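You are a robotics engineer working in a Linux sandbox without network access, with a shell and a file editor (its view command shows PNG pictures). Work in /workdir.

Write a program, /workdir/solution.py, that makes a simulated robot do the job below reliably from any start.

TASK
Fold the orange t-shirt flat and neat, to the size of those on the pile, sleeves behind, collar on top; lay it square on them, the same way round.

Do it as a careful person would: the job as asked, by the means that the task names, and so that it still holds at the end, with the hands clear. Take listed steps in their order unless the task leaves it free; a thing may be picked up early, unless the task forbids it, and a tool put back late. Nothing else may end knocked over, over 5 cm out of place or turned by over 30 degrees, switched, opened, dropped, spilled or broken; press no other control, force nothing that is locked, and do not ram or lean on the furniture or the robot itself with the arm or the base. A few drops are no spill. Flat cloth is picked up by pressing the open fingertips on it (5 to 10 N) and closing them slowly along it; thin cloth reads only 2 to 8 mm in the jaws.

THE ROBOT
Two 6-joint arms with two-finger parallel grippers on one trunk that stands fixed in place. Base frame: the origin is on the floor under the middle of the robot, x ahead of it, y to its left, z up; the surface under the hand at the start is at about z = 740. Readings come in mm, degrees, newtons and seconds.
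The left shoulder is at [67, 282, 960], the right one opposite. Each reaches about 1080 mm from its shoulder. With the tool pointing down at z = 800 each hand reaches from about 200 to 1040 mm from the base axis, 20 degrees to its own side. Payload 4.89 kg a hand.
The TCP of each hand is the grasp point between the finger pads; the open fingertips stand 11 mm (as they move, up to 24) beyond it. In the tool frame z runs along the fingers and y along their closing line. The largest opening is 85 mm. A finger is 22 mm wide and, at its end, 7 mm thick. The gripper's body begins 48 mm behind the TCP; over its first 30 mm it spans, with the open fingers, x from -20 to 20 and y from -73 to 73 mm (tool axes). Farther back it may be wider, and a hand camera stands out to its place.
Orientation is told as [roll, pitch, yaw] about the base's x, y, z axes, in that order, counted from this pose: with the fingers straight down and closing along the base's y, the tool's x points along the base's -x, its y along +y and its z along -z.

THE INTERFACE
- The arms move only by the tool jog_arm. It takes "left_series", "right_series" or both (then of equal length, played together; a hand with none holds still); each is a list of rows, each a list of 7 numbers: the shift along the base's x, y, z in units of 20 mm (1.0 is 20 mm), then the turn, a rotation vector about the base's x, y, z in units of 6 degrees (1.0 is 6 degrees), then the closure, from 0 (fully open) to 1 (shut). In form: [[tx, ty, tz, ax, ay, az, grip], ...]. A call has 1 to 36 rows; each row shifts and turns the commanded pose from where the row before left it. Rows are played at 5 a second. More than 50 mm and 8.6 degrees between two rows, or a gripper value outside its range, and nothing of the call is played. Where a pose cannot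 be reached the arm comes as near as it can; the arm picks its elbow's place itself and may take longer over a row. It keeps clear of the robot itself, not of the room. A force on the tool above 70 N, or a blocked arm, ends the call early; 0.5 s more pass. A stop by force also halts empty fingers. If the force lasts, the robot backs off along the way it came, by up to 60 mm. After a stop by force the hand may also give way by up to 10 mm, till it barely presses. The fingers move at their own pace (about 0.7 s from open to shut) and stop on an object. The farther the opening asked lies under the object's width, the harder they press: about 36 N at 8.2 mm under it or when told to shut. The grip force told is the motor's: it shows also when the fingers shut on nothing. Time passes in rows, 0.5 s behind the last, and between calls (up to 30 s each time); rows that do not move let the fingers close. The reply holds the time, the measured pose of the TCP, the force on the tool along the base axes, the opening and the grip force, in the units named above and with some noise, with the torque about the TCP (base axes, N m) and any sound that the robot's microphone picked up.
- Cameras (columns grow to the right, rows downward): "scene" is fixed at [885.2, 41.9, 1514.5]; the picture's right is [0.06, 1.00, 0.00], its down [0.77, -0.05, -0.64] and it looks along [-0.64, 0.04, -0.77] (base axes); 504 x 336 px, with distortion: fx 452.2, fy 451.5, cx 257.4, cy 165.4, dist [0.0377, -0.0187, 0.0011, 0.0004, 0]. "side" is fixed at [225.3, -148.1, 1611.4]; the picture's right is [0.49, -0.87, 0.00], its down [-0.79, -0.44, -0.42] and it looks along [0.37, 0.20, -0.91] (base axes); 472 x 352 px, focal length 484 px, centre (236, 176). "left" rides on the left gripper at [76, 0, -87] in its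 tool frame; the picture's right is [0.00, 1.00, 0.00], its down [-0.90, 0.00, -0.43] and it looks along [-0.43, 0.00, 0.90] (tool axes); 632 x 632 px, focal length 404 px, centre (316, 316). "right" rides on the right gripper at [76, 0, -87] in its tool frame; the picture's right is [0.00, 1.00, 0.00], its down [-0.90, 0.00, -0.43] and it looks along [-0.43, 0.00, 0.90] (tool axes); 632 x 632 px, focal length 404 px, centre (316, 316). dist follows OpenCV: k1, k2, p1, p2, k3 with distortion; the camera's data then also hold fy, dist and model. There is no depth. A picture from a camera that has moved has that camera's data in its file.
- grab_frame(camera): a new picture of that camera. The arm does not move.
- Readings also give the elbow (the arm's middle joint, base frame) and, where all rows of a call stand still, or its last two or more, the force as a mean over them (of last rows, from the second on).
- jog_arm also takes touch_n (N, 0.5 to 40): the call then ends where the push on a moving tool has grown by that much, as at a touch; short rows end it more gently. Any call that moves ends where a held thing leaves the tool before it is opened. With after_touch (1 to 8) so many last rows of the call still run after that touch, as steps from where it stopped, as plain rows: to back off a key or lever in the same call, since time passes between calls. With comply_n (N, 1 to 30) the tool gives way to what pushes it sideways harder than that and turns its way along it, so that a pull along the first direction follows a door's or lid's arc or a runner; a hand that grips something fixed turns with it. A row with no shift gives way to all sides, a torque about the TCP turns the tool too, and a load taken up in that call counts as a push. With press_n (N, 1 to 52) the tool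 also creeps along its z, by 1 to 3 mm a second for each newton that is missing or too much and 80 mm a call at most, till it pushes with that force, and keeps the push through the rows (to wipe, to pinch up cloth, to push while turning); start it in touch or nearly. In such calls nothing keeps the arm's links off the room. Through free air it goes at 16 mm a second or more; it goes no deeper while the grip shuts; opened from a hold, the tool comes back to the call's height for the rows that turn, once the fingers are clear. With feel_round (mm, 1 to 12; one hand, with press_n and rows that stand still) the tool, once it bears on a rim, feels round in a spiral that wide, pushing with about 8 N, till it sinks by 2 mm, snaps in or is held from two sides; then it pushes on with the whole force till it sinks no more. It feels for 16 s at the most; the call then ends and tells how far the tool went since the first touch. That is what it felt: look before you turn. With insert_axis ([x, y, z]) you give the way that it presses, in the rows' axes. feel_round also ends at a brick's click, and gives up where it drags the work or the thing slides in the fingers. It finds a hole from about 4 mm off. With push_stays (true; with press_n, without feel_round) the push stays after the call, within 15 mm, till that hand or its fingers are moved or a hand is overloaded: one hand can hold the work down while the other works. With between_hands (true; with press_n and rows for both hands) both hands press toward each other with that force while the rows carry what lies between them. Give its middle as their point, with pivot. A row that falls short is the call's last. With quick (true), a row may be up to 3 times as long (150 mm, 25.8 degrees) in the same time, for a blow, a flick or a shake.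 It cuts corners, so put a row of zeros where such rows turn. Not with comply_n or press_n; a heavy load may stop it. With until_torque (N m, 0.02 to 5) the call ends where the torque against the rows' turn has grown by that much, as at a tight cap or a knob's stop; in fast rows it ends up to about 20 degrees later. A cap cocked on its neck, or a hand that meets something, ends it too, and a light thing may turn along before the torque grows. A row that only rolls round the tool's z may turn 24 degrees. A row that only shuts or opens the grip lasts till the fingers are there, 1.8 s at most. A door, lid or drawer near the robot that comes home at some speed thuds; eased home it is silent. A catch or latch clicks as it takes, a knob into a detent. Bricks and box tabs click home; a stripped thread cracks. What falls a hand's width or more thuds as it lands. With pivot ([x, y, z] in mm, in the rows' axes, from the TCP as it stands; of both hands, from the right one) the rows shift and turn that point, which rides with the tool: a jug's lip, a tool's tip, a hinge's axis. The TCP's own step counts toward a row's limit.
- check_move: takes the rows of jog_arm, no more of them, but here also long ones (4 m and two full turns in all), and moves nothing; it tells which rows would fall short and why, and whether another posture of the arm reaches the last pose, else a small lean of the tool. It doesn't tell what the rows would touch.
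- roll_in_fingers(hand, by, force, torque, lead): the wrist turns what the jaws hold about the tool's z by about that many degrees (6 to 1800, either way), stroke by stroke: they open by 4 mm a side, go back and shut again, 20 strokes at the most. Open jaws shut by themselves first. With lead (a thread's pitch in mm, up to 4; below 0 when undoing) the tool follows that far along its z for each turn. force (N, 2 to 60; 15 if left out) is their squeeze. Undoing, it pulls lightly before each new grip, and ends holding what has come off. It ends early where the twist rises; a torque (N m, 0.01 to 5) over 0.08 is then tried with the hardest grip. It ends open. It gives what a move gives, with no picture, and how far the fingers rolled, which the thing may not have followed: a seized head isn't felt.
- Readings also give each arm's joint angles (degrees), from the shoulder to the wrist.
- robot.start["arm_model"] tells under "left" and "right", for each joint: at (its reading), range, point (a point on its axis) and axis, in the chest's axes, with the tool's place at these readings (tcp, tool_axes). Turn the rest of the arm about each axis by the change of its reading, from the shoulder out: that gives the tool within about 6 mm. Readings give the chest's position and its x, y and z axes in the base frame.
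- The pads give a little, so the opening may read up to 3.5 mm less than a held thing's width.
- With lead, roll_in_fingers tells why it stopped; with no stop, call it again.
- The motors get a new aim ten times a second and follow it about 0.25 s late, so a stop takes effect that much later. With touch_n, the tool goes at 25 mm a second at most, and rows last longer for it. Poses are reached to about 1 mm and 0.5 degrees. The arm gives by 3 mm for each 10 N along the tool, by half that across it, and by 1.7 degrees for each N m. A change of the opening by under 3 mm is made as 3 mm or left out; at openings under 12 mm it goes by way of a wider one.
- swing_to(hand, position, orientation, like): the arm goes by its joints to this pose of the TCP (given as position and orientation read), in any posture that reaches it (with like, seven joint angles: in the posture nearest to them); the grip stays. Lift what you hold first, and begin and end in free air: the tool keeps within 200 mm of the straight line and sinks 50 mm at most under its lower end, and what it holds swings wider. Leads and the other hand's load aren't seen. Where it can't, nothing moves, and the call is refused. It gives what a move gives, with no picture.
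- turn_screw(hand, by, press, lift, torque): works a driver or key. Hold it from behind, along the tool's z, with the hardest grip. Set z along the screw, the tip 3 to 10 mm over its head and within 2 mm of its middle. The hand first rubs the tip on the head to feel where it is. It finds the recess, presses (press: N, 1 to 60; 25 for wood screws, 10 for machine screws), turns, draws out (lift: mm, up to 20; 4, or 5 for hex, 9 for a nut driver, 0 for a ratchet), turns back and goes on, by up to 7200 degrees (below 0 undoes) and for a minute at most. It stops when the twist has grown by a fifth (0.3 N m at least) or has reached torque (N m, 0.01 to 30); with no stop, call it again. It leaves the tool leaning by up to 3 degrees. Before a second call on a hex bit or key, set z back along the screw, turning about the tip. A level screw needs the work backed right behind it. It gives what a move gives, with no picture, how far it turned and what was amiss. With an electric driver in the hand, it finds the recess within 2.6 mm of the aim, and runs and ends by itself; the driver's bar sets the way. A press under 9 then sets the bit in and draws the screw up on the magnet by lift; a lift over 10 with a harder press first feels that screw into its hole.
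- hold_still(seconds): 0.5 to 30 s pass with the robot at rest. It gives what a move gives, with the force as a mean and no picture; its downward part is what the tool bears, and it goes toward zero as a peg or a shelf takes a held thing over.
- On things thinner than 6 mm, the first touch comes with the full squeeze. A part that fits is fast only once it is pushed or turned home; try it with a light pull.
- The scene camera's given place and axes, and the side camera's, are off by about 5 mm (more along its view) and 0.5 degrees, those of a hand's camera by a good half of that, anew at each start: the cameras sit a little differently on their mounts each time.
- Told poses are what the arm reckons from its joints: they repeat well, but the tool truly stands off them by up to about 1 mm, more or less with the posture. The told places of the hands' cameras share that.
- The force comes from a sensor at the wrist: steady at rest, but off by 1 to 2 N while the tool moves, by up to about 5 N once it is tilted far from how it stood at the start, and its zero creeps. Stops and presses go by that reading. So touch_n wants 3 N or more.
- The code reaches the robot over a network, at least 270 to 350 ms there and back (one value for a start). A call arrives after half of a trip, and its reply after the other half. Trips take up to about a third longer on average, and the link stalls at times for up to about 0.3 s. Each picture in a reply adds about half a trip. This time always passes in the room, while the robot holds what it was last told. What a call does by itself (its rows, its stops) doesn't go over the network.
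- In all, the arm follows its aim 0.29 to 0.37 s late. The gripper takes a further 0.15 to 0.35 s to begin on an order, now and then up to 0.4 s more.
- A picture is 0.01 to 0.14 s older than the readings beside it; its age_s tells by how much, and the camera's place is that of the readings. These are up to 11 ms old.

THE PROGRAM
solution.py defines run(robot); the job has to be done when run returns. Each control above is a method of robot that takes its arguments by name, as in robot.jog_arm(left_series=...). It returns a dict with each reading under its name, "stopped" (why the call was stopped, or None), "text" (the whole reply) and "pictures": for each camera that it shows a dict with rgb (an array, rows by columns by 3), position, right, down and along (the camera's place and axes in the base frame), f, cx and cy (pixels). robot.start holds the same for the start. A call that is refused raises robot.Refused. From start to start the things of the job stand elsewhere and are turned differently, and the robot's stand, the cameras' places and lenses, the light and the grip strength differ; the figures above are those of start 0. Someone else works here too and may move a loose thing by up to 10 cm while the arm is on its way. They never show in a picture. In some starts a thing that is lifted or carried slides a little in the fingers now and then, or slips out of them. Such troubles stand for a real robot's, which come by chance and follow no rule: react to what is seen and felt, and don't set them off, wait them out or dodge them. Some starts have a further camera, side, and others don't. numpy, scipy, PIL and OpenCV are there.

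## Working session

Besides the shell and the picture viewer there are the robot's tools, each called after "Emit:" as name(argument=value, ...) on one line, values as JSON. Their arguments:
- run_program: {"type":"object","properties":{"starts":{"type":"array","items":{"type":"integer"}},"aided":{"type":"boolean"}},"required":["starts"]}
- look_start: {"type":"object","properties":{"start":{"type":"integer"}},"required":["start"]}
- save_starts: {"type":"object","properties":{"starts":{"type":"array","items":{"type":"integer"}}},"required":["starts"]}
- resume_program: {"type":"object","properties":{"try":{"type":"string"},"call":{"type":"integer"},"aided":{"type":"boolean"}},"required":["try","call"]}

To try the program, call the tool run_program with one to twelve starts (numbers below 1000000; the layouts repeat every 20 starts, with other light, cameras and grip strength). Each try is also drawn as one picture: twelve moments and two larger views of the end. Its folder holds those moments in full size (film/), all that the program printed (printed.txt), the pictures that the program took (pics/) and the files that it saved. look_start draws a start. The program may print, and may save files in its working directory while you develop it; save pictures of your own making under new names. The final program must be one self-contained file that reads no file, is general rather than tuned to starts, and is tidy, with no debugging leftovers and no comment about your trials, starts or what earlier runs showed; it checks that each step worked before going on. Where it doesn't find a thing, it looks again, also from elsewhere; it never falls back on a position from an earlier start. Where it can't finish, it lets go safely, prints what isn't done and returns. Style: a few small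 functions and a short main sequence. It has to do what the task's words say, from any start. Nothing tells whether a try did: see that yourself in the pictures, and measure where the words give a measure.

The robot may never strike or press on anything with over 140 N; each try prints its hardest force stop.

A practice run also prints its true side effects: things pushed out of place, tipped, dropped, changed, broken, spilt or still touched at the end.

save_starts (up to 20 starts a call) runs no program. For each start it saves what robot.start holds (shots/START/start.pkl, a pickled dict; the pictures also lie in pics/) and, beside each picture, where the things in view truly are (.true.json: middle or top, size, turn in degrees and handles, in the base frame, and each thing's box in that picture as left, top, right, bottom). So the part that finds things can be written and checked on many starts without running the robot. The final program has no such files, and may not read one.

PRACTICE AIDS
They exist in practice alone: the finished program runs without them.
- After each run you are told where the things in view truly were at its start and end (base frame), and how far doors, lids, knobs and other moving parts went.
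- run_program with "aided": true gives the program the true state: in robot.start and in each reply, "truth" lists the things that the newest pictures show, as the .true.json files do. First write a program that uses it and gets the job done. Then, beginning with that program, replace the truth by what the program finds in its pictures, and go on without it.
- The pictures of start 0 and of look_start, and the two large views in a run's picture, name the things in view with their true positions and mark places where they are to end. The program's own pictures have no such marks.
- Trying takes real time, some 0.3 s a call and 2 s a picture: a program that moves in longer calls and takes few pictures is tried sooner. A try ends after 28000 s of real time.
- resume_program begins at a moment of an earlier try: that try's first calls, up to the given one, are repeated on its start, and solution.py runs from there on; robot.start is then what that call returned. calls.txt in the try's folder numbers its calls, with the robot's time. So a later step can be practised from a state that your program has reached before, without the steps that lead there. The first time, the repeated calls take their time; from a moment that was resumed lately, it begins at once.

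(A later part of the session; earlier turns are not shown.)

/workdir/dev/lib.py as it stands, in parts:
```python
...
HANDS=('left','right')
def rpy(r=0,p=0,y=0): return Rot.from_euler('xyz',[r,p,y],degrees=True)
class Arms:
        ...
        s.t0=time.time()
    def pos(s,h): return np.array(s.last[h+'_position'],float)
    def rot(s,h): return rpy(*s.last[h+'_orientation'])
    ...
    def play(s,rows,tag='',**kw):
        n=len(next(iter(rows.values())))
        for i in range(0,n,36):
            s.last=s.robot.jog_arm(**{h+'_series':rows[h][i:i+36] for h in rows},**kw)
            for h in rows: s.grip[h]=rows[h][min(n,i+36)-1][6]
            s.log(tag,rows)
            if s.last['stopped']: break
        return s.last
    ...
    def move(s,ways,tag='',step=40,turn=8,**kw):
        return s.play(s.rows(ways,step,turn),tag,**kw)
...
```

View /workdir/pics/m.png

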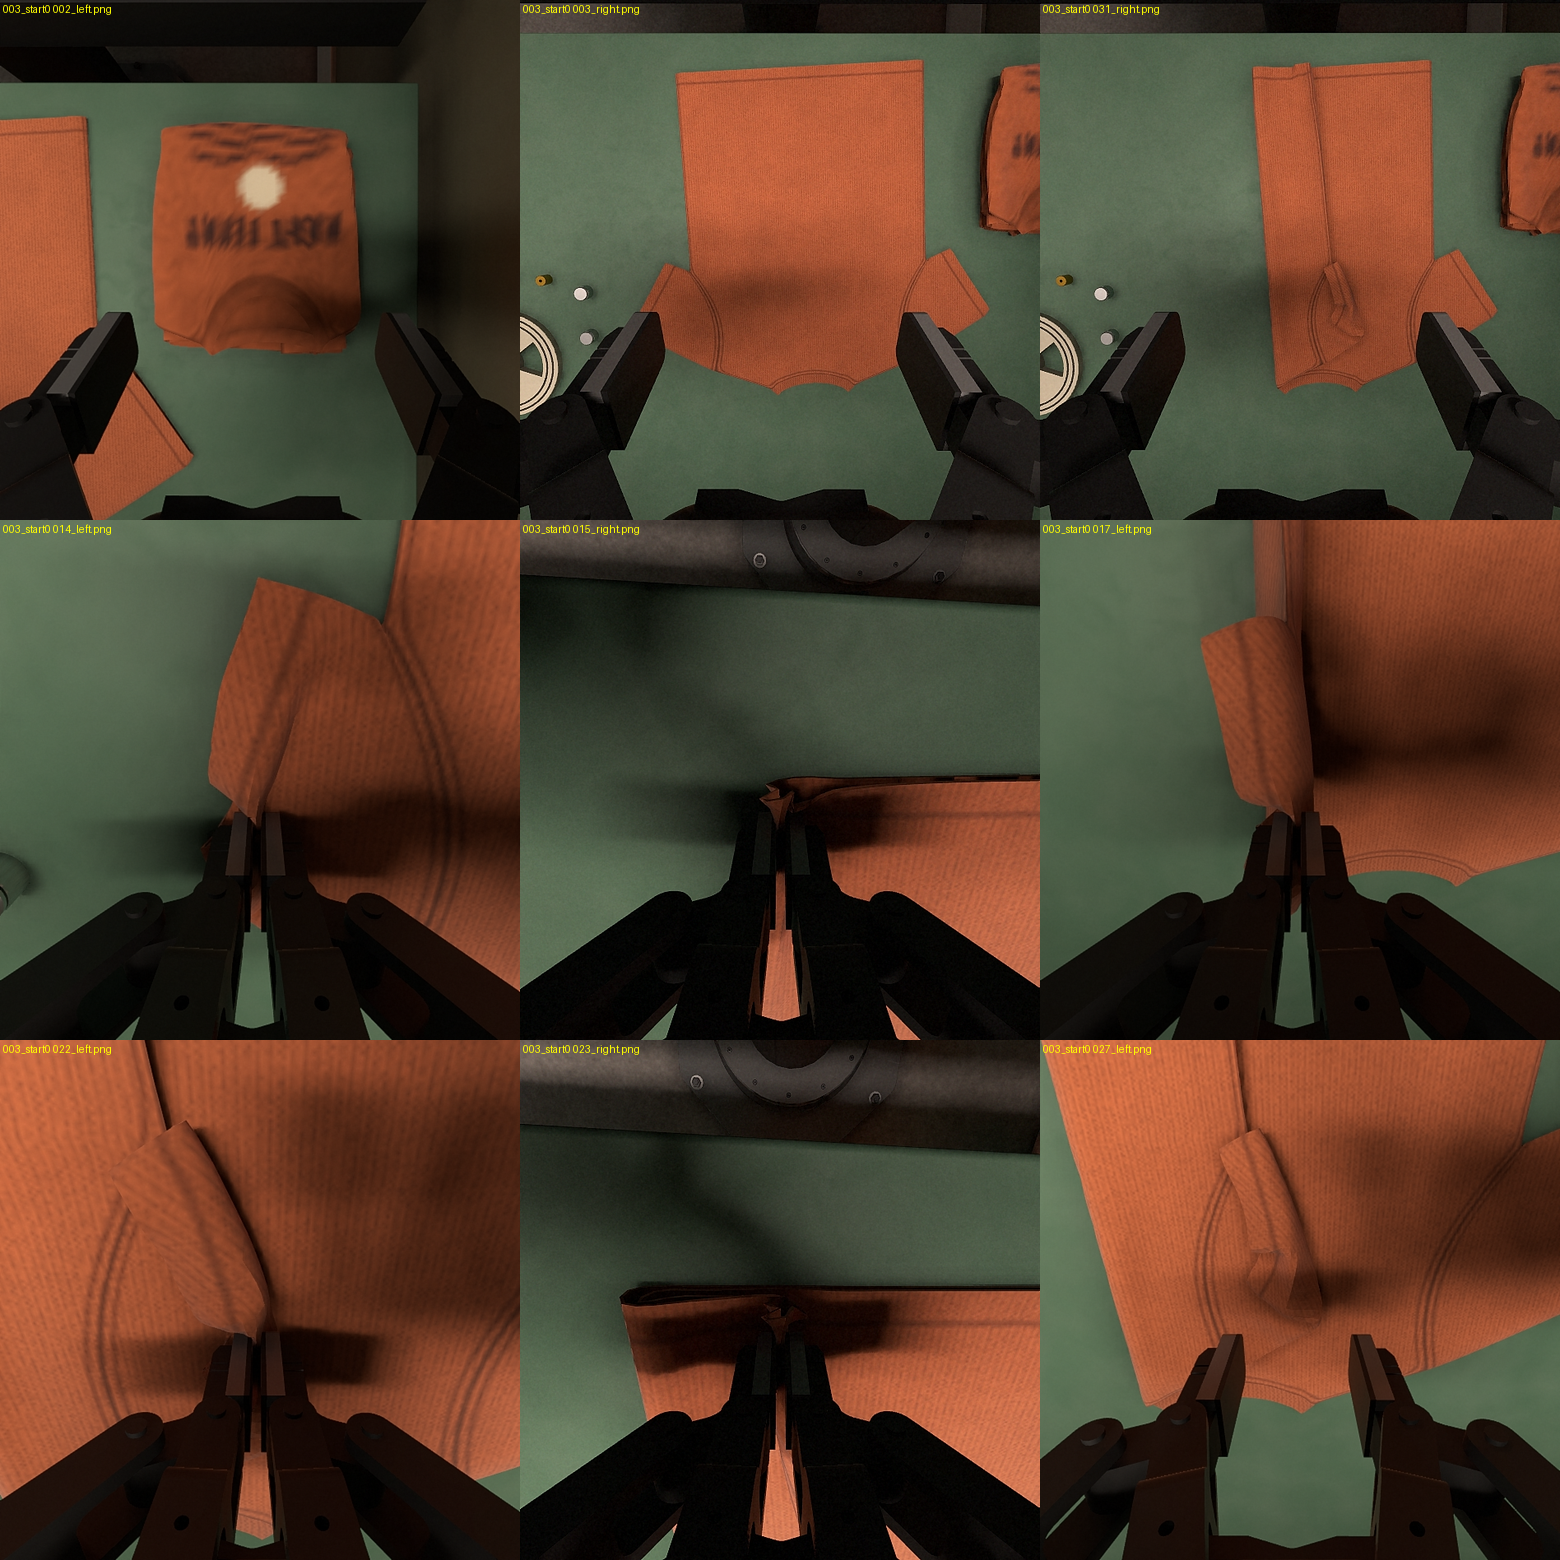

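```bash
cd /workdir; cat > dev/vis.py <<'E'
import json,glob,numpy as np,cv2
from PIL import Image
def load(f):
    f=glob.glob(f)[0]
    p=json.load(open(f.replace('.png','.json'))); p={k:(np.array(v) if isinstance(v,list) else v) for k,v in p.items()}
    p['rgb']=np.array(Image.open(f).convert('RGB')); return p
def ortho(p,z,x0,x1,y0,y1,s=1.0):
    """rows: x from x1 down to x0 ; cols: y from y1 to y0 (as seen by the robot)"""
    X,Y=np.meshgrid(np.arange(x1,x0,-s),np.arange(y1,y0,-s),indexing='ij')
    d=np.stack([X,Y,np.full_like(X,z,dtype=float)],-1)-p['position']
    a=d@p['along']; u=p['cx']+p['f']*(d@p['right'])/a; v=p['cy']+p['f']*(d@p['down'])/a
    return cv2.remap(p['rgb'],(u-.5).astype('f4'),(v-.5).astype('f4'),cv2.INTER_CUBIC)
def grid(im,x0,x1,y0,y1,s=1.0,g=50):
    im=im.copy(); o=im.copy()
    for x in range(int(np.ceil(x0/g))*g,int(x1),g):
        r=int((x1-x)/s); cv2.line(o,(0,r),(im.shape[1],r),(255,255,255),1)
    for y in range(int(np.ceil(y0/g))*g,int(y1),g):
        c=int((y1-y)/s); cv2.line(o,(c,0),(c,im.shape[0]),(255,255,255),1)
    im=cv2.addWeighted(im,.8,o,.2,0)
    for x in range(int(np.ceil(x0/g))*g,int(x1),g): cv2.putText(im,str(x),(0,int((x1-x)/s)),0,.35,(255,255,0))
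    for y in range(int(np.ceil(y0/g))*g,int(y1),g): cv2.putText(im,str(y),(int((y1-y)/s),10),0,.35,(255,255,0))
    return im
E
python3 -c "
import sys; sys.path.insert(0,'dev')
from vis import *
B=(180,820,-280,360)
a=[grid(ortho(load(f'runs/003*/pics/{n}_right.png'),743,*B,.7),*B,.7) for n in ('003','031')]
Image.fromarray(np.hstack(a)).save('pics/m.png')
p=load('runs/003*/pics/003_right.png'); im=ortho(p,743,*B).astype(int)
m=((im[...,0]>1.35*im[...,1])&(im[...,0]>70)).astype('u1')
c=max(cv2.findContours(m,0,1)[0],key=cv2.contourArea); q=cv2.approxPolyDP(c,3,True)[:,0]
xy=np.c_[820-q[:,1],360-q[:,0]]; o=np.array([254.5,27]); t=np.radians(3); u=np.array([np.cos(t),np.sin(t)]); v=np.array([-u[1],u[0]])
print(np.c_[xy,(xy-o)@u,(xy-o)@v].round())
Image.fromarray(np.clip(load('runs/003*/pics/002_left.png')['rgb'][:200,300:].astype(int)*3,0,255).astype('u1')).resize((996,600)).save('pics/m2.png')
"
```

```text
[[ 679. -184.  413. -233.]
 [ 714. -114.  451. -165.]
 [ 745.  -20.  487.  -73.]
 [ 756.   -6.  499.  -59.]
 [ 742.   20.  486.  -33.]
 [ 736.   54.  482.    2.]
 [ 739.   85.  487.   33.]
 [ 751.  110.  500.   57.]
 [ 734.  130.  484.   78.]
 [ 708.  189.  461.  138.]
 [ 675.  184.  428.  135.]
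 [ 621.  195.  375.  149.]
 [ 621.  228.  377.  182.]
 [ 646.  249.  403.  201.]
 [ 645.  257.  402.  209.]
 [ 658.  275.  416.  227.]
 [ 624.  324.  385.  277.]
 [ 612.  327.  373.  281.]
 [ 521.  263.  278.  222.]
 [ 537.  229.  293.  187.]
 [ 534.  225.  289.  183.]
 [ 243.  208.   -2.  181.]
 [ 262. -154.   -2. -181.]
 [ 554. -141.  290. -183.]
 [ 544. -179.  278. -221.]
 [ 618. -221.  350. -267.]
 [ 623. -193.  356. -239.]]
```

View /workdir/pics/m.png

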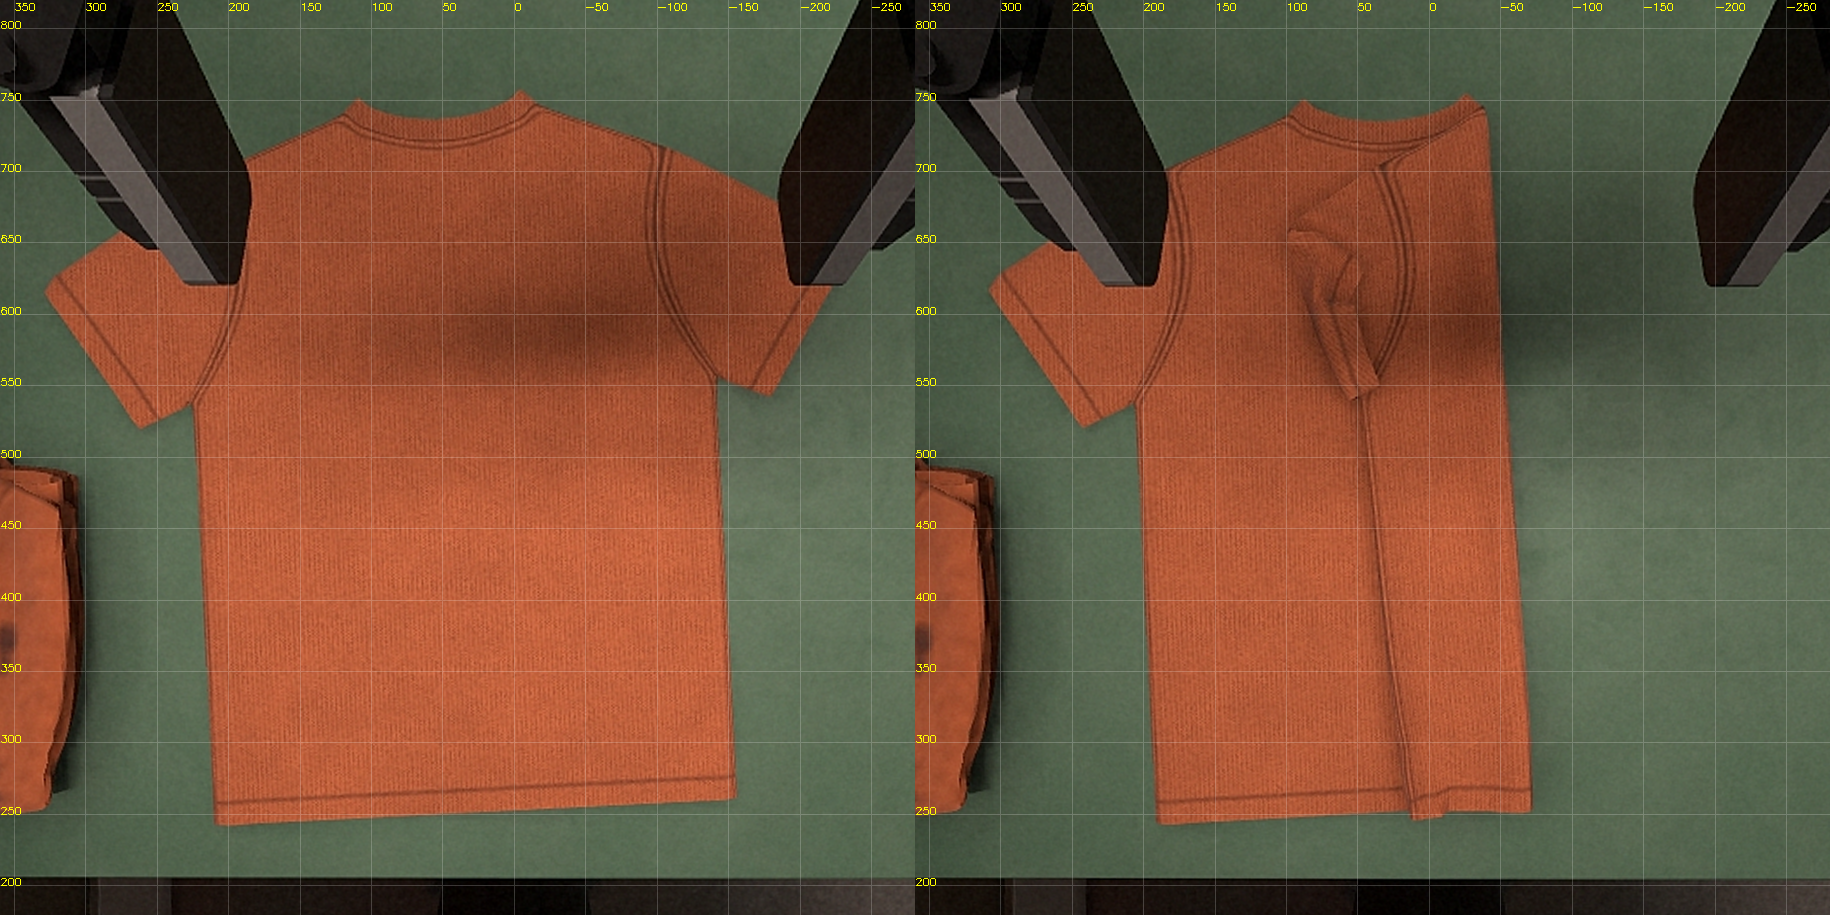

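View /workdir/pics/m2.png

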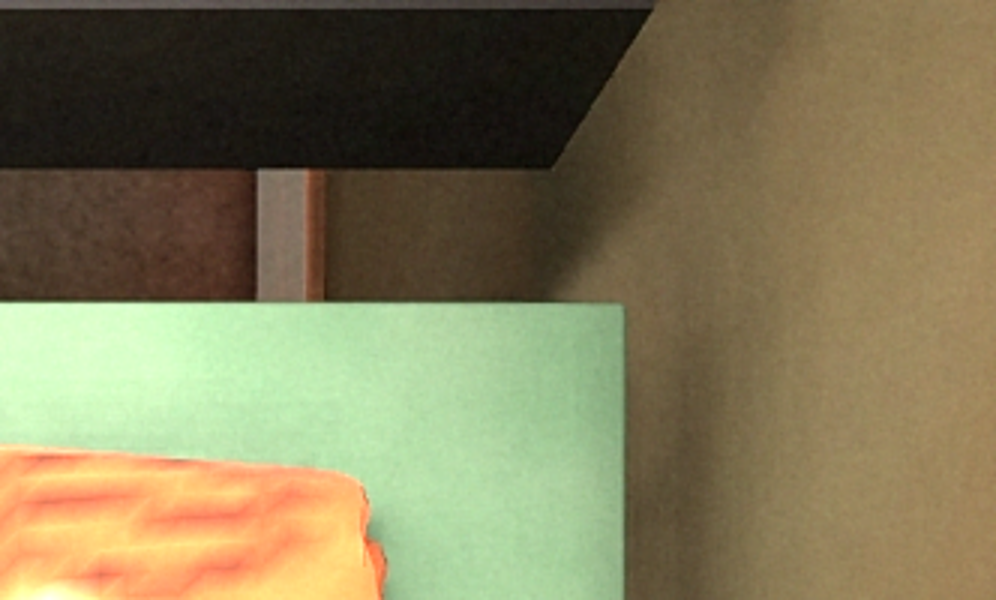

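```bash
cd /workdir; cat >> dev/lib.py <<'E'
def tiplen(w): return 24-57+np.sqrt(57**2-(w/2-5.7)**2)
def G(w): return float(1-w/85)
def tip(p,R,w):
    "waypoint with the midpoint of the fingertips at p"
    return (np.array(p,float)+R.apply([0,0,tiplen(w)]),R,G(w))
class Frame:
    def __init__(s,o,yaw):
        s.o=np.array([o[0],o[1],740.]); s.yaw=yaw; s.R=rpy(0,0,yaw)
    def __call__(s,u,v,z): return s.o+s.R.apply([u,v,z])
    def rot(s,r=0,p=0,y=0): return s.R*rpy(r,p,0)*rpy(0,0,y)
    def loc(s,p): return s.R.inv().apply(np.array(p,float)-s.o)
def truth(r):
    return [t for t in r['truth'] if t['name']=='orange t-shirt'][0]
def pic(A,cam,tag=''):
    r=A.robot.grab_frame(camera=cam)
    try:
        T=truth(r); A.T=T; print('   truth',tag,'c',T['centre'],'top',T['top_z'],'own',T['own_corners'],'neck',T['neck'],T['lies_open'])
    except Exception: pass
    return r['pictures'][cam]
def which(robot,xs): return int(np.argmin([abs(robot.start['left_position'][0]-x) for x in xs]))
E
cat > dev/e2.py <<'E'
def side(A,F,s,bite,tilt):
    near,far=('right','left') if s<0 else ('left','right')
    w0=bite+8
    E={near:(22,182),far:(368,281)}
    R=F.rot()
    mid={h:E[h][1]-bite+w0/2 for h in E}
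    A.move({h:[tip(F(E[h][0],s*mid[h]*0.5,200),R,w0),tip(F(E[h][0],s*mid[h],60),R,w0),tip(F(E[h][0],s*mid[h],9),R,w0)] for h in E},'above')
    A.play({h:[[0]*6+[G(w0)]]*4+[[0]*6+[G(x)] for x in np.linspace(w0,0,5)[1:]]+[[0]*6+[1]]*1 for h in HANDS},'pinch',press_n=6)
    for h in HANDS: pic(A,h)
    F=Frame(F(0,s*(w0/2-2),0),F.yaw)
    W=107; ways={h:[] for h in E}
    for h in E:
        L=E[h][1]-bite-W
        for t in np.radians(np.arange(15,181,15)):
            k=t/np.pi
            ways[h].append(tip(F(E[h][0],s*(W+(L-8*k)*np.cos(t)),3+0.85*L*np.sin(t)+11*k),F.rot(s*tilt*k),0))
    A.move(ways,'arc')
    for h in HANDS: pic(A,h)
    ways={}
    for h in E:
        L=E[h][1]-bite-W; v=W-(L-8); R=F.rot(s*tilt); wo=24
        z=10+(wo/2+7)*np.sin(np.radians(tilt))
        ways[h]=[tip(F(E[h][0],s*v,max(z,14)),R,wo)]*3+[tip(F(E[h][0],s*(v-50),z),R,wo),tip(F(E[h][0],s*(v-60),z+40),R,wo)]
    A.move(ways,'release',step=20)
    A.move({h:[(A.pos(h)+[0,0,60],F.rot(),0)] for h in E},'up')
    for h in HANDS: pic(A,h)
    return F
def look(A):
    A.move({'left':[([A.pos('left')[0],250,1000],None,0),([450,330,1050],rpy(0,20,0),0)],'right':[([A.pos('right')[0],-100,1000],None,0),([600,0,1170],rpy(0,20,0),0)]},'look')
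    pic(A,'right')
def run(robot):
    A=Arms(robot); T=truth(robot.start)
    c=np.array(T['own_corners']); v=c[1]-c[0]
    F=Frame((c[0]+c[1])/2,np.degrees(np.arctan2(-v[0],v[1])))
    k=which(robot,[598.9,604.8,687.6,671.1])
    bite,tilt=[(30,0),(30,50),(18,0),(18,50)][k]
    print('variant',k)
    F=side(A,F,-1,bite,tilt)
    look(A)
    F=side(A,F,1,bite,tilt)
    look(A)
E
cat dev/lib.py dev/e2.py > solution.py
```

```text
(no output)
```

Emit:
run_program(starts=[0,2,3,4], aided=true)

```text
start 0: the program ran to its end; ended at 65 s after 26 calls; force stops 0; side effects: none; picture: runs/004_start0/film.png
truly, at the start (base frame, mm): orange t-shirt middle [514.0, 40.0, 742.0], its own corners (two of the hem, then the upper outer ends) [[264.0, -155.0, 742.0], [245.0, 209.0, 743.0], [626.0, 321.0, 743.0], [655.0, -227.0, 743.0]], the middle of its top edge [738.0, 52.0, 742.0], 100% lying open; folded orange t-shirt middle [380.0, 397.0, 771.0], turned -89.0 degrees; player knob middle [590.0, -305.0, 748.0], turned -90.0 degrees; folded orange t-shirt middle [388.0, 401.0, 750.0], turned -92.0 degrees; player knob middle [660.0, -300.0, 748.0], turned -90.0 degrees; motor pulley middle [570.0, -365.0, 748.0], turned -90.0 degrees; idler wheel middle [565.0, -427.0, 746.0], turned -90.0 degrees; small platter middle [705.0, -435.0, 746.0], turned -80.0 degrees; single adapter middle [560.0, -500.0, 746.0], turned -90.0 degrees
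truly, at the end (base frame, mm): orange t-shirt middle [512.0, 37.0, 746.0], its own corners (two of the hem, then the upper outer ends) [[259.0, -18.0, 758.0], [253.0, 68.0, 758.0], [636.0, -22.0, 752.0], [629.0, 101.0, 751.0]], the middle of its top edge [735.0, 47.0, 742.0], 54% lying open; folded orange t-shirt middle [380.0, 397.0, 771.0], turned -89.0 degrees; folded orange t-shirt middle [388.0, 401.0, 750.0], turned -92.0 degrees
 l [449.9, 330.4, 1050.2] [-0.2, 19.7, -0.2] F[0.5, -0.2, 0.5] w85.2 g0 | r [600.7, 0.5, 1168.7] [0.0, 19.8, 0.0] F[-0.1, 0.9, 0.5] w85.2 g0  
   truth  c [512.0, 56.0, 744.0] top 760.0 own [[259.0, -31.0, 757.0], [247.0, 193.0, 742.0], [629.0, 304.0, 742.0], [632.0, 88.0, 751.0]] neck [737.0, 34.0, 742.0] 0.8
above      t=39.2 real=159 l [268.2, 181.9, 771.2] [0.1, 0.1, 2.8] F[0.0, 0.1, 0.6] w38.4 g0 | r [609.2, 298.0, 772.0] [-0.2, 0.5, 3.1] F[0.0, 0.6, 0.6] w38.4 g0  
pinch      t=47.9 real=197 l [268.8, 181.5, 766.5] [0.1, 0.1, 2.9] F[1.2, -0.1, 6.0] w5.6 g4 | r [609.2, 297.8, 766.9] [-0.2, 0.5, 3.0] F[0.0, -0.6, 5.9] w2.8 g36  
   truth  c [511.0, 71.0, 744.0] top 760.0 own [[259.0, -17.0, 757.0], [248.0, 187.0, 744.0], [626.0, 299.0, 754.0], [629.0, 106.0, 751.0]] neck [735.0, 51.0, 742.0] 0.78
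   truth  c [511.0, 71.0, 744.0] top 760.0 own [[259.0, -17.0, 757.0], [248.0, 187.0, 744.0], [626.0, 299.0, 754.0], [629.0, 106.0, 751.0]] neck [735.0, 51.0, 742.0] 0.78
arc        t=52.8 real=229 l [272.3, 98.5, 776.3] [0.1, 0.2, 2.9] F[0.1, -0.2, 0.3] w3.6 g36 | r [622.7, 17.5, 774.3] [0.2, -0.1, 3.0] F[-0.5, 0.5, 2.0] w2.8 g35  
   truth  c [512.0, 40.0, 746.0] top 769.0 own [[259.0, -17.0, 757.0], [254.0, 105.0, 755.0], [639.0, 19.0, 762.0], [628.0, 105.0, 751.0]] neck [735.0, 51.0, 742.0] 0.55
   truth  c [512.0, 40.0, 746.0] top 769.0 own [[259.0, -17.0, 757.0], [254.0, 105.0, 755.0], [639.0, 19.0, 762.0], [628.0, 105.0, 751.0]] neck [735.0, 51.0, 742.0] 0.55
release    t=57.1 real=246 l [276.4, 39.0, 813.5] [0.1, -0.1, 3.3] F[-0.1, 0.1, 0.2] w24.4 g0 | r [627.1, -42.3, 813.5] [-0.1, 0.0, 3.1] F[0.0, 0.4, 0.1] w23.6 g0  
up         t=59.3 real=247 l [276.2, 38.7, 873.5] [-0.3, -0.2, 3.0] F[0.2, -0.2, 0.0] w85.2 g0 | r [627.2, -42.4, 873.3] [-0.1, -0.1, 3.1] F[0.3, 0.2, -0.2] w85.2 g0  
   truth  c [512.0, 37.0, 746.0] top 760.0 own [[259.0, -18.0, 758.0], [253.0, 68.0, 758.0], [636.0, -22.0, 752.0], [629.0, 101.0, 751.0]] neck [735.0, 47.0, 742.0] 0.54
   truth  c [512.0, 37.0, 746.0] top 760.0 own [[259.0, -18.0, 758.0], [253.0, 68.0, 758.0], [636.0, -22.0, 752.0], [629.0, 101.0, 751.0]] neck [735.0, 47.0, 742.0] 0.54
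look       t=64.0 real=250 l [450.5, 330.1, 1049.9] [0.2, 20.2, -0.1] F[0.0, -0.5, 0.7] w85.2 g0 | r [600.2, -0.2, 1170.2] [0.2, 19.7, -0.2] F[-0.4, 0.9, 1.0] w85.2 g0  
   truth  c [512.0, 37.0, 746.0] top 760.0 own [[259.0, -18.0, 758.0], [253.0, 68.0, 758.0], [636.0, -22.0, 752.0], [629.0, 101.0, 751.0]] neck [735.0, 47.0, 742.0] 0.54

start 2: the program ran to its end; ended at 59 s after 26 calls; force stops 0; side effects: none; picture: runs/004_start2/film.png
truly, at the start (base frame, mm): orange t-shirt middle [514.0, 40.0, 742.0], its own corners (two of the hem, then the upper outer ends) [[264.0, -155.0, 742.0], [245.0, 209.0, 743.0], [626.0, 321.0, 743.0], [655.0, -227.0, 743.0]], the middle of its top edge [738.0, 52.0, 742.0], 100% lying open; player knob middle [590.0, -305.0, 748.0], turned -90.0 degrees; player knob middle [660.0, -300.0, 748.0], turned -90.0 degrees; motor pulley middle [570.0, -365.0, 748.0], turned -90.0 degrees; folded orange t-shirt middle [428.0, 422.0, 771.0], turned -87.0 degrees; idler wheel middle [565.0, -427.0, 746.0], turned -90.0 degrees; folded orange t-shirt middle [438.0, 428.0, 750.0], turned -90.0 degrees; small platter middle [705.0, -435.0, 746.0], turned -80.0 degrees; single adapter middle [560.0, -500.0, 746.0], turned -90.0 degrees
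truly, at the end (base frame, mm): orange t-shirt middle [510.0, 39.0, 746.0], its own corners (two of the hem, then the upper outer ends) [[257.0, -31.0, 757.0], [253.0, 76.0, 758.0], [631.0, 2.0, 758.0], [624.0, 93.0, 752.0]], the middle of its top edge [734.0, 50.0, 742.0], 57% lying open; folded orange t-shirt middle [428.0, 422.0, 771.0], turned -87.0 degrees; folded orange t-shirt middle [438.0, 428.0, 750.0], turned -90.0 degrees
4 real=130 l [449.5, 330.7, 1050.5] [0.4, 20.0, 0.1] F[0.5, 0.9, -0.4] w85.3 g0 | r [599.4, -0.1, 1169.5] [-0.1, 19.9, 0.0] F[-0.2, -0.3, -0.7] w85.3 g0  
   truth  c [512.0, 54.0, 744.0] top 763.0 own [[260.0, -47.0, 758.0], [246.0, 194.0, 742.0], [628.0, 304.0, 742.0], [626.0, 77.0, 755.0]] neck [737.0, 34.0, 742.0] 0.81
above      t=32.9 real=133 l [267.8, 181.4, 770.8] [-0.1, 0.2, 2.9] F[0.2, 0.8, 0.5] w37.6 g0 | r [609.5, 299.1, 771.6] [0.0, 0.1, 3.0] F[-0.3, 0.2, -0.2] w38.0 g0  
pinch      t=42.8 real=177 l [268.4, 180.6, 766.2] [-0.2, 0.0, 2.9] F[0.4, 0.4, 3.1] w4.0 g21 | r [610.1, 298.4, 766.0] [0.0, -0.1, 2.9] F[-0.8, 0.9, 6.1] w2.1 g28  
   truth  c [509.0, 70.0, 744.0] top 762.0 own [[257.0, -31.0, 757.0], [248.0, 186.0, 742.0], [626.0, 300.0, 747.0], [623.0, 94.0, 755.0]] neck [734.0, 50.0, 742.0] 0.79
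   truth  c [509.0, 70.0, 744.0] top 762.0 own [[257.0, -31.0, 757.0], [249.0, 186.0, 743.0], [626.0, 300.0, 747.0], [623.0, 94.0, 755.0]] neck [734.0, 50.0, 742.0] 0.79
arc        t=47.4 real=204 l [273.4, 80.0, 767.2] [50.0, 0.0, 2.9] F[-0.9, 0.5, 0.5] w4.0 g19 | r [623.8, -0.7, 766.2] [49.8, 0.1, 3.3] F[1.2, 1.8, 0.6] w2.1 g29  
   truth  c [510.0, 40.0, 746.0] top 767.0 own [[257.0, -31.0, 757.0], [252.0, 100.0, 756.0], [640.0, 14.0, 755.0], [624.0, 93.0, 752.0]] neck [734.0, 50.0, 742.0] 0.57
   truth  c [510.0, 40.0, 746.0] top 767.0 own [[257.0, -31.0, 757.0], [252.0, 100.0, 756.0], [640.0, 14.0, 755.0], [624.0, 93.0, 752.0]] neck [734.0, 50.0, 742.0] 0.57
release    t=51.2 real=220 l [276.7, 20.3, 819.8] [49.9, 0.0, 2.9] F[-0.1, 0.8, 0.2] w23.9 g0 | r [627.4, -60.6, 819.1] [50.1, -0.1, 2.7] F[1.0, 1.1, -0.4] w23.9 g0  
up         t=53.5 real=221 l [277.3, 20.4, 880.4] [0.3, 0.0, 2.8] F[0.4, 0.2, -0.4] w85.3 g0 | r [627.9, -61.3, 879.7] [0.2, 0.2, 2.8] F[0.2, 0.3, -0.3] w85.3 g0  
   truth  c [510.0, 39.0, 746.0] top 767.0 own [[257.0, -31.0, 757.0], [253.0, 76.0, 758.0], [631.0, 2.0, 758.0], [624.0, 93.0, 752.0]] neck [734.0, 50.0, 742.0] 0.57
   truth  c [510.0, 39.0, 746.0] top 767.0 own [[257.0, -31.0, 757.0], [253.0, 76.0, 758.0], [631.0, 2.0, 758.0], [624.0, 93.0, 752.0]] neck [734.0, 50.0, 742.0] 0.57
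look       t=58.8 real=224 l [449.2, 329.6, 1049.7] [0.1, 20.1, 0.3] F[0.1, 0.2, -0.7] w85.3 g0 | r [599.2, 0.7, 1169.6] [0.1, 19.9, 0.5] F[-0.4, -0.4, -0.2] w85.3 g0  
   truth  c [510.0, 39.0, 746.0] top 767.0 own [[257.0, -31.0, 757.0], [253.0, 76.0, 758.0], [631.0, 2.0, 758.0], [624.0, 93.0, 752.0]] neck [734.0, 50.0, 742.0] 0.57

start 3: the program ran to its end; ended at 48 s after 26 calls; force stops 0; side effects: none; picture: runs/004_start3/film.png
truly, at the start (base frame, mm): orange t-shirt middle [514.0, 40.0, 742.0], its own corners (two of the hem, then the upper outer ends) [[264.0, -155.0, 742.0], [245.0, 209.0, 743.0], [626.0, 321.0, 743.0], [655.0, -227.0, 743.0]], the middle of its top edge [738.0, 52.0, 742.0], 100% lying open; player knob middle [590.0, -305.0, 748.0], turned -90.0 degrees; player knob middle [660.0, -300.0, 748.0], turned -90.0 degrees; motor pulley middle [570.0, -365.0, 748.0], turned -90.0 degrees; idler wheel middle [565.0, -427.0, 746.0], turned -90.0 degrees; small platter middle [705.0, -435.0, 746.0], turned -80.0 degrees; folded orange t-shirt middle [395.0, 400.0, 771.0], turned -88.0 degrees; folded orange t-shirt middle [403.0, 405.0, 750.0], turned -91.0 degrees; single adapter middle [560.0, -500.0, 746.0], turned -90.0 degrees
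truly, at the end (base frame, mm): orange t-shirt middle [509.0, 39.0, 746.0], its own corners (two of the hem, then the upper outer ends) [[257.0, -79.0, 746.0], [244.0, 132.0, 750.0], [634.0, 6.0, 753.0], [626.0, 85.0, 751.0]], the middle of its top edge [733.0, 51.0, 742.0], 61% lying open; folded orange t-shirt middle [395.0, 400.0, 771.0], turned -88.0 degrees; folded orange t-shirt middle [403.0, 405.0, 750.0], turned -91.0 degrees
eal=112 l [451.0, 330.7, 1050.1] [-0.2, 19.9, -0.1] F[-0.2, 0.7, 0.5] w85.3 g0 | r [600.3, 0.2, 1169.7] [-0.1, 20.1, -0.1] F[-1.6, 0.2, -0.1] w85.3 g0  
   truth  c [511.0, 56.0, 744.0] top 769.0 own [[259.0, -92.0, 746.0], [244.0, 196.0, 742.0], [625.0, 309.0, 742.0], [632.0, 73.0, 754.0]] neck [736.0, 40.0, 742.0] 0.83
above      t=28.4 real=117 l [267.9, 194.3, 773.1] [0.3, 0.2, 2.8] F[0.3, 0.2, 0.4] w26.4 g0 | r [607.5, 310.9, 773.0] [-0.3, -0.1, 2.7] F[0.0, -0.3, -0.1] w26.1 g0  
pinch      t=32.4 real=136 l [267.7, 193.8, 765.8] [0.1, 0.1, 2.9] F[0.1, 0.0, 6.8] w0.0 g17 | r [608.5, 311.0, 765.3] [0.0, 0.0, 2.7] F[-1.0, -1.1, 7.4] w1.7 g21  
   truth  c [509.0, 67.0, 744.0] top 768.0 own [[257.0, -80.0, 746.0], [246.0, 205.0, 743.0], [625.0, 316.0, 741.0], [627.0, 85.0, 754.0]] neck [734.0, 51.0, 742.0] 0.83
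   truth  c [509.0, 67.0, 744.0] top 768.0 own [[257.0, -80.0, 746.0], [246.0, 205.0, 743.0], [625.0, 316.0, 741.0], [627.0, 85.0, 754.0]] neck [734.0, 51.0, 742.0] 0.83
arc        t=36.8 real=166 l [273.6, 86.2, 775.9] [0.2, 0.1, 2.8] F[0.2, 0.2, 1.3] w0.0 g17 | r [623.4, 5.3, 774.8] [0.0, 0.0, 3.2] F[-0.5, 0.0, -0.1] w1.7 g21  
   truth  c [510.0, 39.0, 746.0] top 768.0 own [[257.0, -79.0, 746.0], [245.0, 131.0, 749.0], [638.0, 9.0, 749.0], [627.0, 85.0, 751.0]] neck [734.0, 51.0, 742.0] 0.61
   truth  c [510.0, 39.0, 746.0] top 768.0 own [[257.0, -79.0, 746.0], [245.0, 131.0, 749.0], [638.0, 9.0, 750.0], [627.0, 85.0, 751.0]] neck [734.0, 51.0, 742.0] 0.61
release    t=40.6 real=198 l [276.3, 27.2, 813.9] [-0.2, -0.2, 3.4] F[0.3, 0.0, 0.3] w24.1 g0 | r [627.5, -54.7, 813.5] [0.1, 0.0, 3.2] F[-0.6, 0.1, -0.3] w23.5 g0  
up         t=42.7 real=199 l [276.0, 26.2, 873.6] [0.2, 0.2, 3.0] F[0.4, 0.4, -0.5] w85.3 g0 | r [627.0, -54.5, 873.4] [-0.1, -0.3, 2.7] F[-0.3, -0.2, -0.8] w84.7 g0  
   truth  c [509.0, 39.0, 746.0] top 771.0 own [[257.0, -79.0, 746.0], [244.0, 132.0, 750.0], [634.0, 6.0, 753.0], [626.0, 85.0, 751.0]] neck [733.0, 51.0, 742.0] 0.61
   truth  c [509.0, 39.0, 746.0] top 771.0 own [[257.0, -79.0, 746.0], [244.0, 132.0, 750.0], [634.0, 6.0, 753.0], [626.0, 85.0, 751.0]] neck [733.0, 51.0, 742.0] 0.61
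look       t=47.1 real=202 l [450.7, 330.6, 1050.7] [0.0, 19.9, -0.3] F[0.3, 0.7, 0.2] w85.3 g0 | r [600.8, -0.0, 1170.4] [0.0, 20.0, 0.2] F[-0.8, -0.2, 0.5] w84.7 g0  
   truth  c [509.0, 39.0, 746.0] top 771.0 own [[257.0, -79.0, 746.0], [244.0, 132.0, 750.0], [634.0, 6.0, 753.0], [626.0, 85.0, 751.0]] neck [733.0, 51.0, 742.0] 0.61

start 4: the program ran to its end; ended at 55 s after 26 calls; force stops 0; side effects: none; picture: runs/004_start4/film.png
truly, at the start (base frame, mm): orange t-shirt middle [514.0, 41.0, 742.0], its own corners (two of the hem, then the upper outer ends) [[264.0, -155.0, 742.0], [245.0, 209.0, 743.0], [626.0, 322.0, 743.0], [655.0, -227.0, 743.0]], the middle of its top edge [738.0, 52.0, 742.0], 100% lying open; player knob middle [590.0, -305.0, 748.0], turned -90.0 degrees; player knob middle [660.0, -300.0, 748.0], turned -90.0 degrees; motor pulley middle [570.0, -365.0, 748.0], turned -90.0 degrees; folded orange t-shirt middle [390.0, 402.0, 771.0], turned -78.0 degrees; folded orange t-shirt middle [401.0, 414.0, 750.0], turned -81.0 degrees; idler wheel middle [565.0, -427.0, 746.0], turned -90.0 degrees; small platter middle [705.0, -435.0, 746.0], turned -80.0 degrees; single adapter middle [560.0, -500.0, 746.0], turned -90.0 degrees
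truly, at the end (base frame, mm): orange t-shirt middle [512.0, 38.0, 746.0], its own corners (two of the hem, then the upper outer ends) [[260.0, -87.0, 748.0], [281.0, 185.0, 758.0], [633.0, 2.0, 759.0], [618.0, 85.0, 753.0]], the middle of its top edge [736.0, 52.0, 742.0], 62% lying open; folded orange t-shirt middle [390.0, 402.0, 771.0], turned -78.0 degrees; folded orange t-shirt middle [401.0, 414.0, 750.0], turned -81.0 degrees
9 real=167 l [449.5, 329.9, 1050.0] [0.0, 19.8, 0.0] F[0.5, -0.4, 1.5] w84.8 g0 | r [599.5, -0.4, 1170.2] [0.1, 19.6, 0.0] F[0.2, -0.2, -0.1] w85.2 g0  
   truth  c [512.0, 55.0, 744.0] top 762.0 own [[260.0, -99.0, 747.0], [246.0, 198.0, 742.0], [629.0, 310.0, 742.0], [619.0, 76.0, 756.0]] neck [738.0, 40.0, 742.0] 0.84
above      t=33.3 real=171 l [268.2, 194.6, 772.4] [0.1, 0.6, 2.9] F[0.7, 0.2, 0.8] w26.0 g0 | r [608.7, 311.0, 772.1] [-0.2, 0.3, 2.7] F[-0.2, 0.1, -0.9] w26.4 g0  
pinch      t=37.4 real=189 l [268.7, 193.9, 765.9] [0.0, 0.4, 2.9] F[0.6, 0.1, 5.7] w0.0 g30 | r [609.7, 311.7, 766.2] [-0.3, 0.3, 2.7] F[-1.1, -1.0, 8.8] w1.6 g38  
   truth  c [512.0, 66.0, 744.0] top 762.0 own [[260.0, -87.0, 747.0], [247.0, 203.0, 745.0], [629.0, 316.0, 741.0], [617.0, 88.0, 755.0]] neck [737.0, 53.0, 742.0] 0.84
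   truth  c [512.0, 66.0, 744.0] top 762.0 own [[260.0, -87.0, 747.0], [247.0, 203.0, 745.0], [629.0, 316.0, 741.0], [617.0, 88.0, 755.0]] neck [737.0, 53.0, 742.0] 0.84
arc        t=42.5 real=215 l [273.8, 69.0, 767.2] [49.8, 0.1, 2.9] F[0.9, -2.3, 3.9] w0.0 g30 | r [624.2, -13.6, 765.1] [50.1, -0.1, 3.2] F[-0.4, 1.4, 2.4] w1.6 g38  
   truth  c [513.0, 38.0, 746.0] top 767.0 own [[260.0, -87.0, 748.0], [281.0, 183.0, 760.0], [642.0, 10.0, 751.0], [618.0, 86.0, 753.0]] neck [736.0, 52.0, 742.0] 0.62
   truth  c [513.0, 38.0, 746.0] top 767.0 own [[260.0, -87.0, 748.0], [281.0, 183.0, 760.0], [642.0, 11.0, 751.0], [618.0, 86.0, 753.0]] neck [736.0, 52.0, 742.0] 0.62
release    t=46.2 real=230 l [277.4, 7.7, 819.2] [50.2, -0.1, 2.9] F[0.0, -2.9, 3.7] w24.1 g0 | r [628.8, -72.6, 819.7] [50.0, 0.0, 2.7] F[0.3, 1.3, 0.5] w24.4 g0  
up         t=49.4 real=231 l [277.9, 7.6, 879.8] [0.0, 0.3, 2.9] F[0.8, -0.1, 0.1] w84.8 g0 | r [628.9, -73.1, 879.2] [0.1, 0.4, 3.1] F[0.5, -0.3, -0.7] w85.2 g0  
   truth  c [512.0, 38.0, 746.0] top 768.0 own [[260.0, -87.0, 748.0], [281.0, 185.0, 758.0], [633.0, 2.0, 759.0], [618.0, 85.0, 753.0]] neck [736.0, 52.0, 742.0] 0.62
   truth  c [512.0, 38.0, 746.0] top 768.0 own [[260.0, -87.0, 748.0], [281.0, 185.0, 758.0], [633.0, 2.0, 759.0], [618.0, 85.0, 753.0]] neck [736.0, 52.0, 742.0] 0.62
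look       t=54.5 real=234 l [449.6, 330.4, 1050.4] [0.0, 19.7, 0.1] F[0.9, 0.7, 0.8] w84.8 g0 | r [599.2, 1.4, 1171.0] [0.1, 19.9, 0.1] F[0.1, -0.4, -0.2] w85.2 g0  
   truth  c [512.0, 38.0, 746.0] top 768.0 own [[260.0, -87.0, 748.0], [281.0, 185.0, 758.0], [633.0, 2.0, 759.0], [618.0, 85.0, 753.0]] neck [736.0, 52.0, 742.0] 0.62
```

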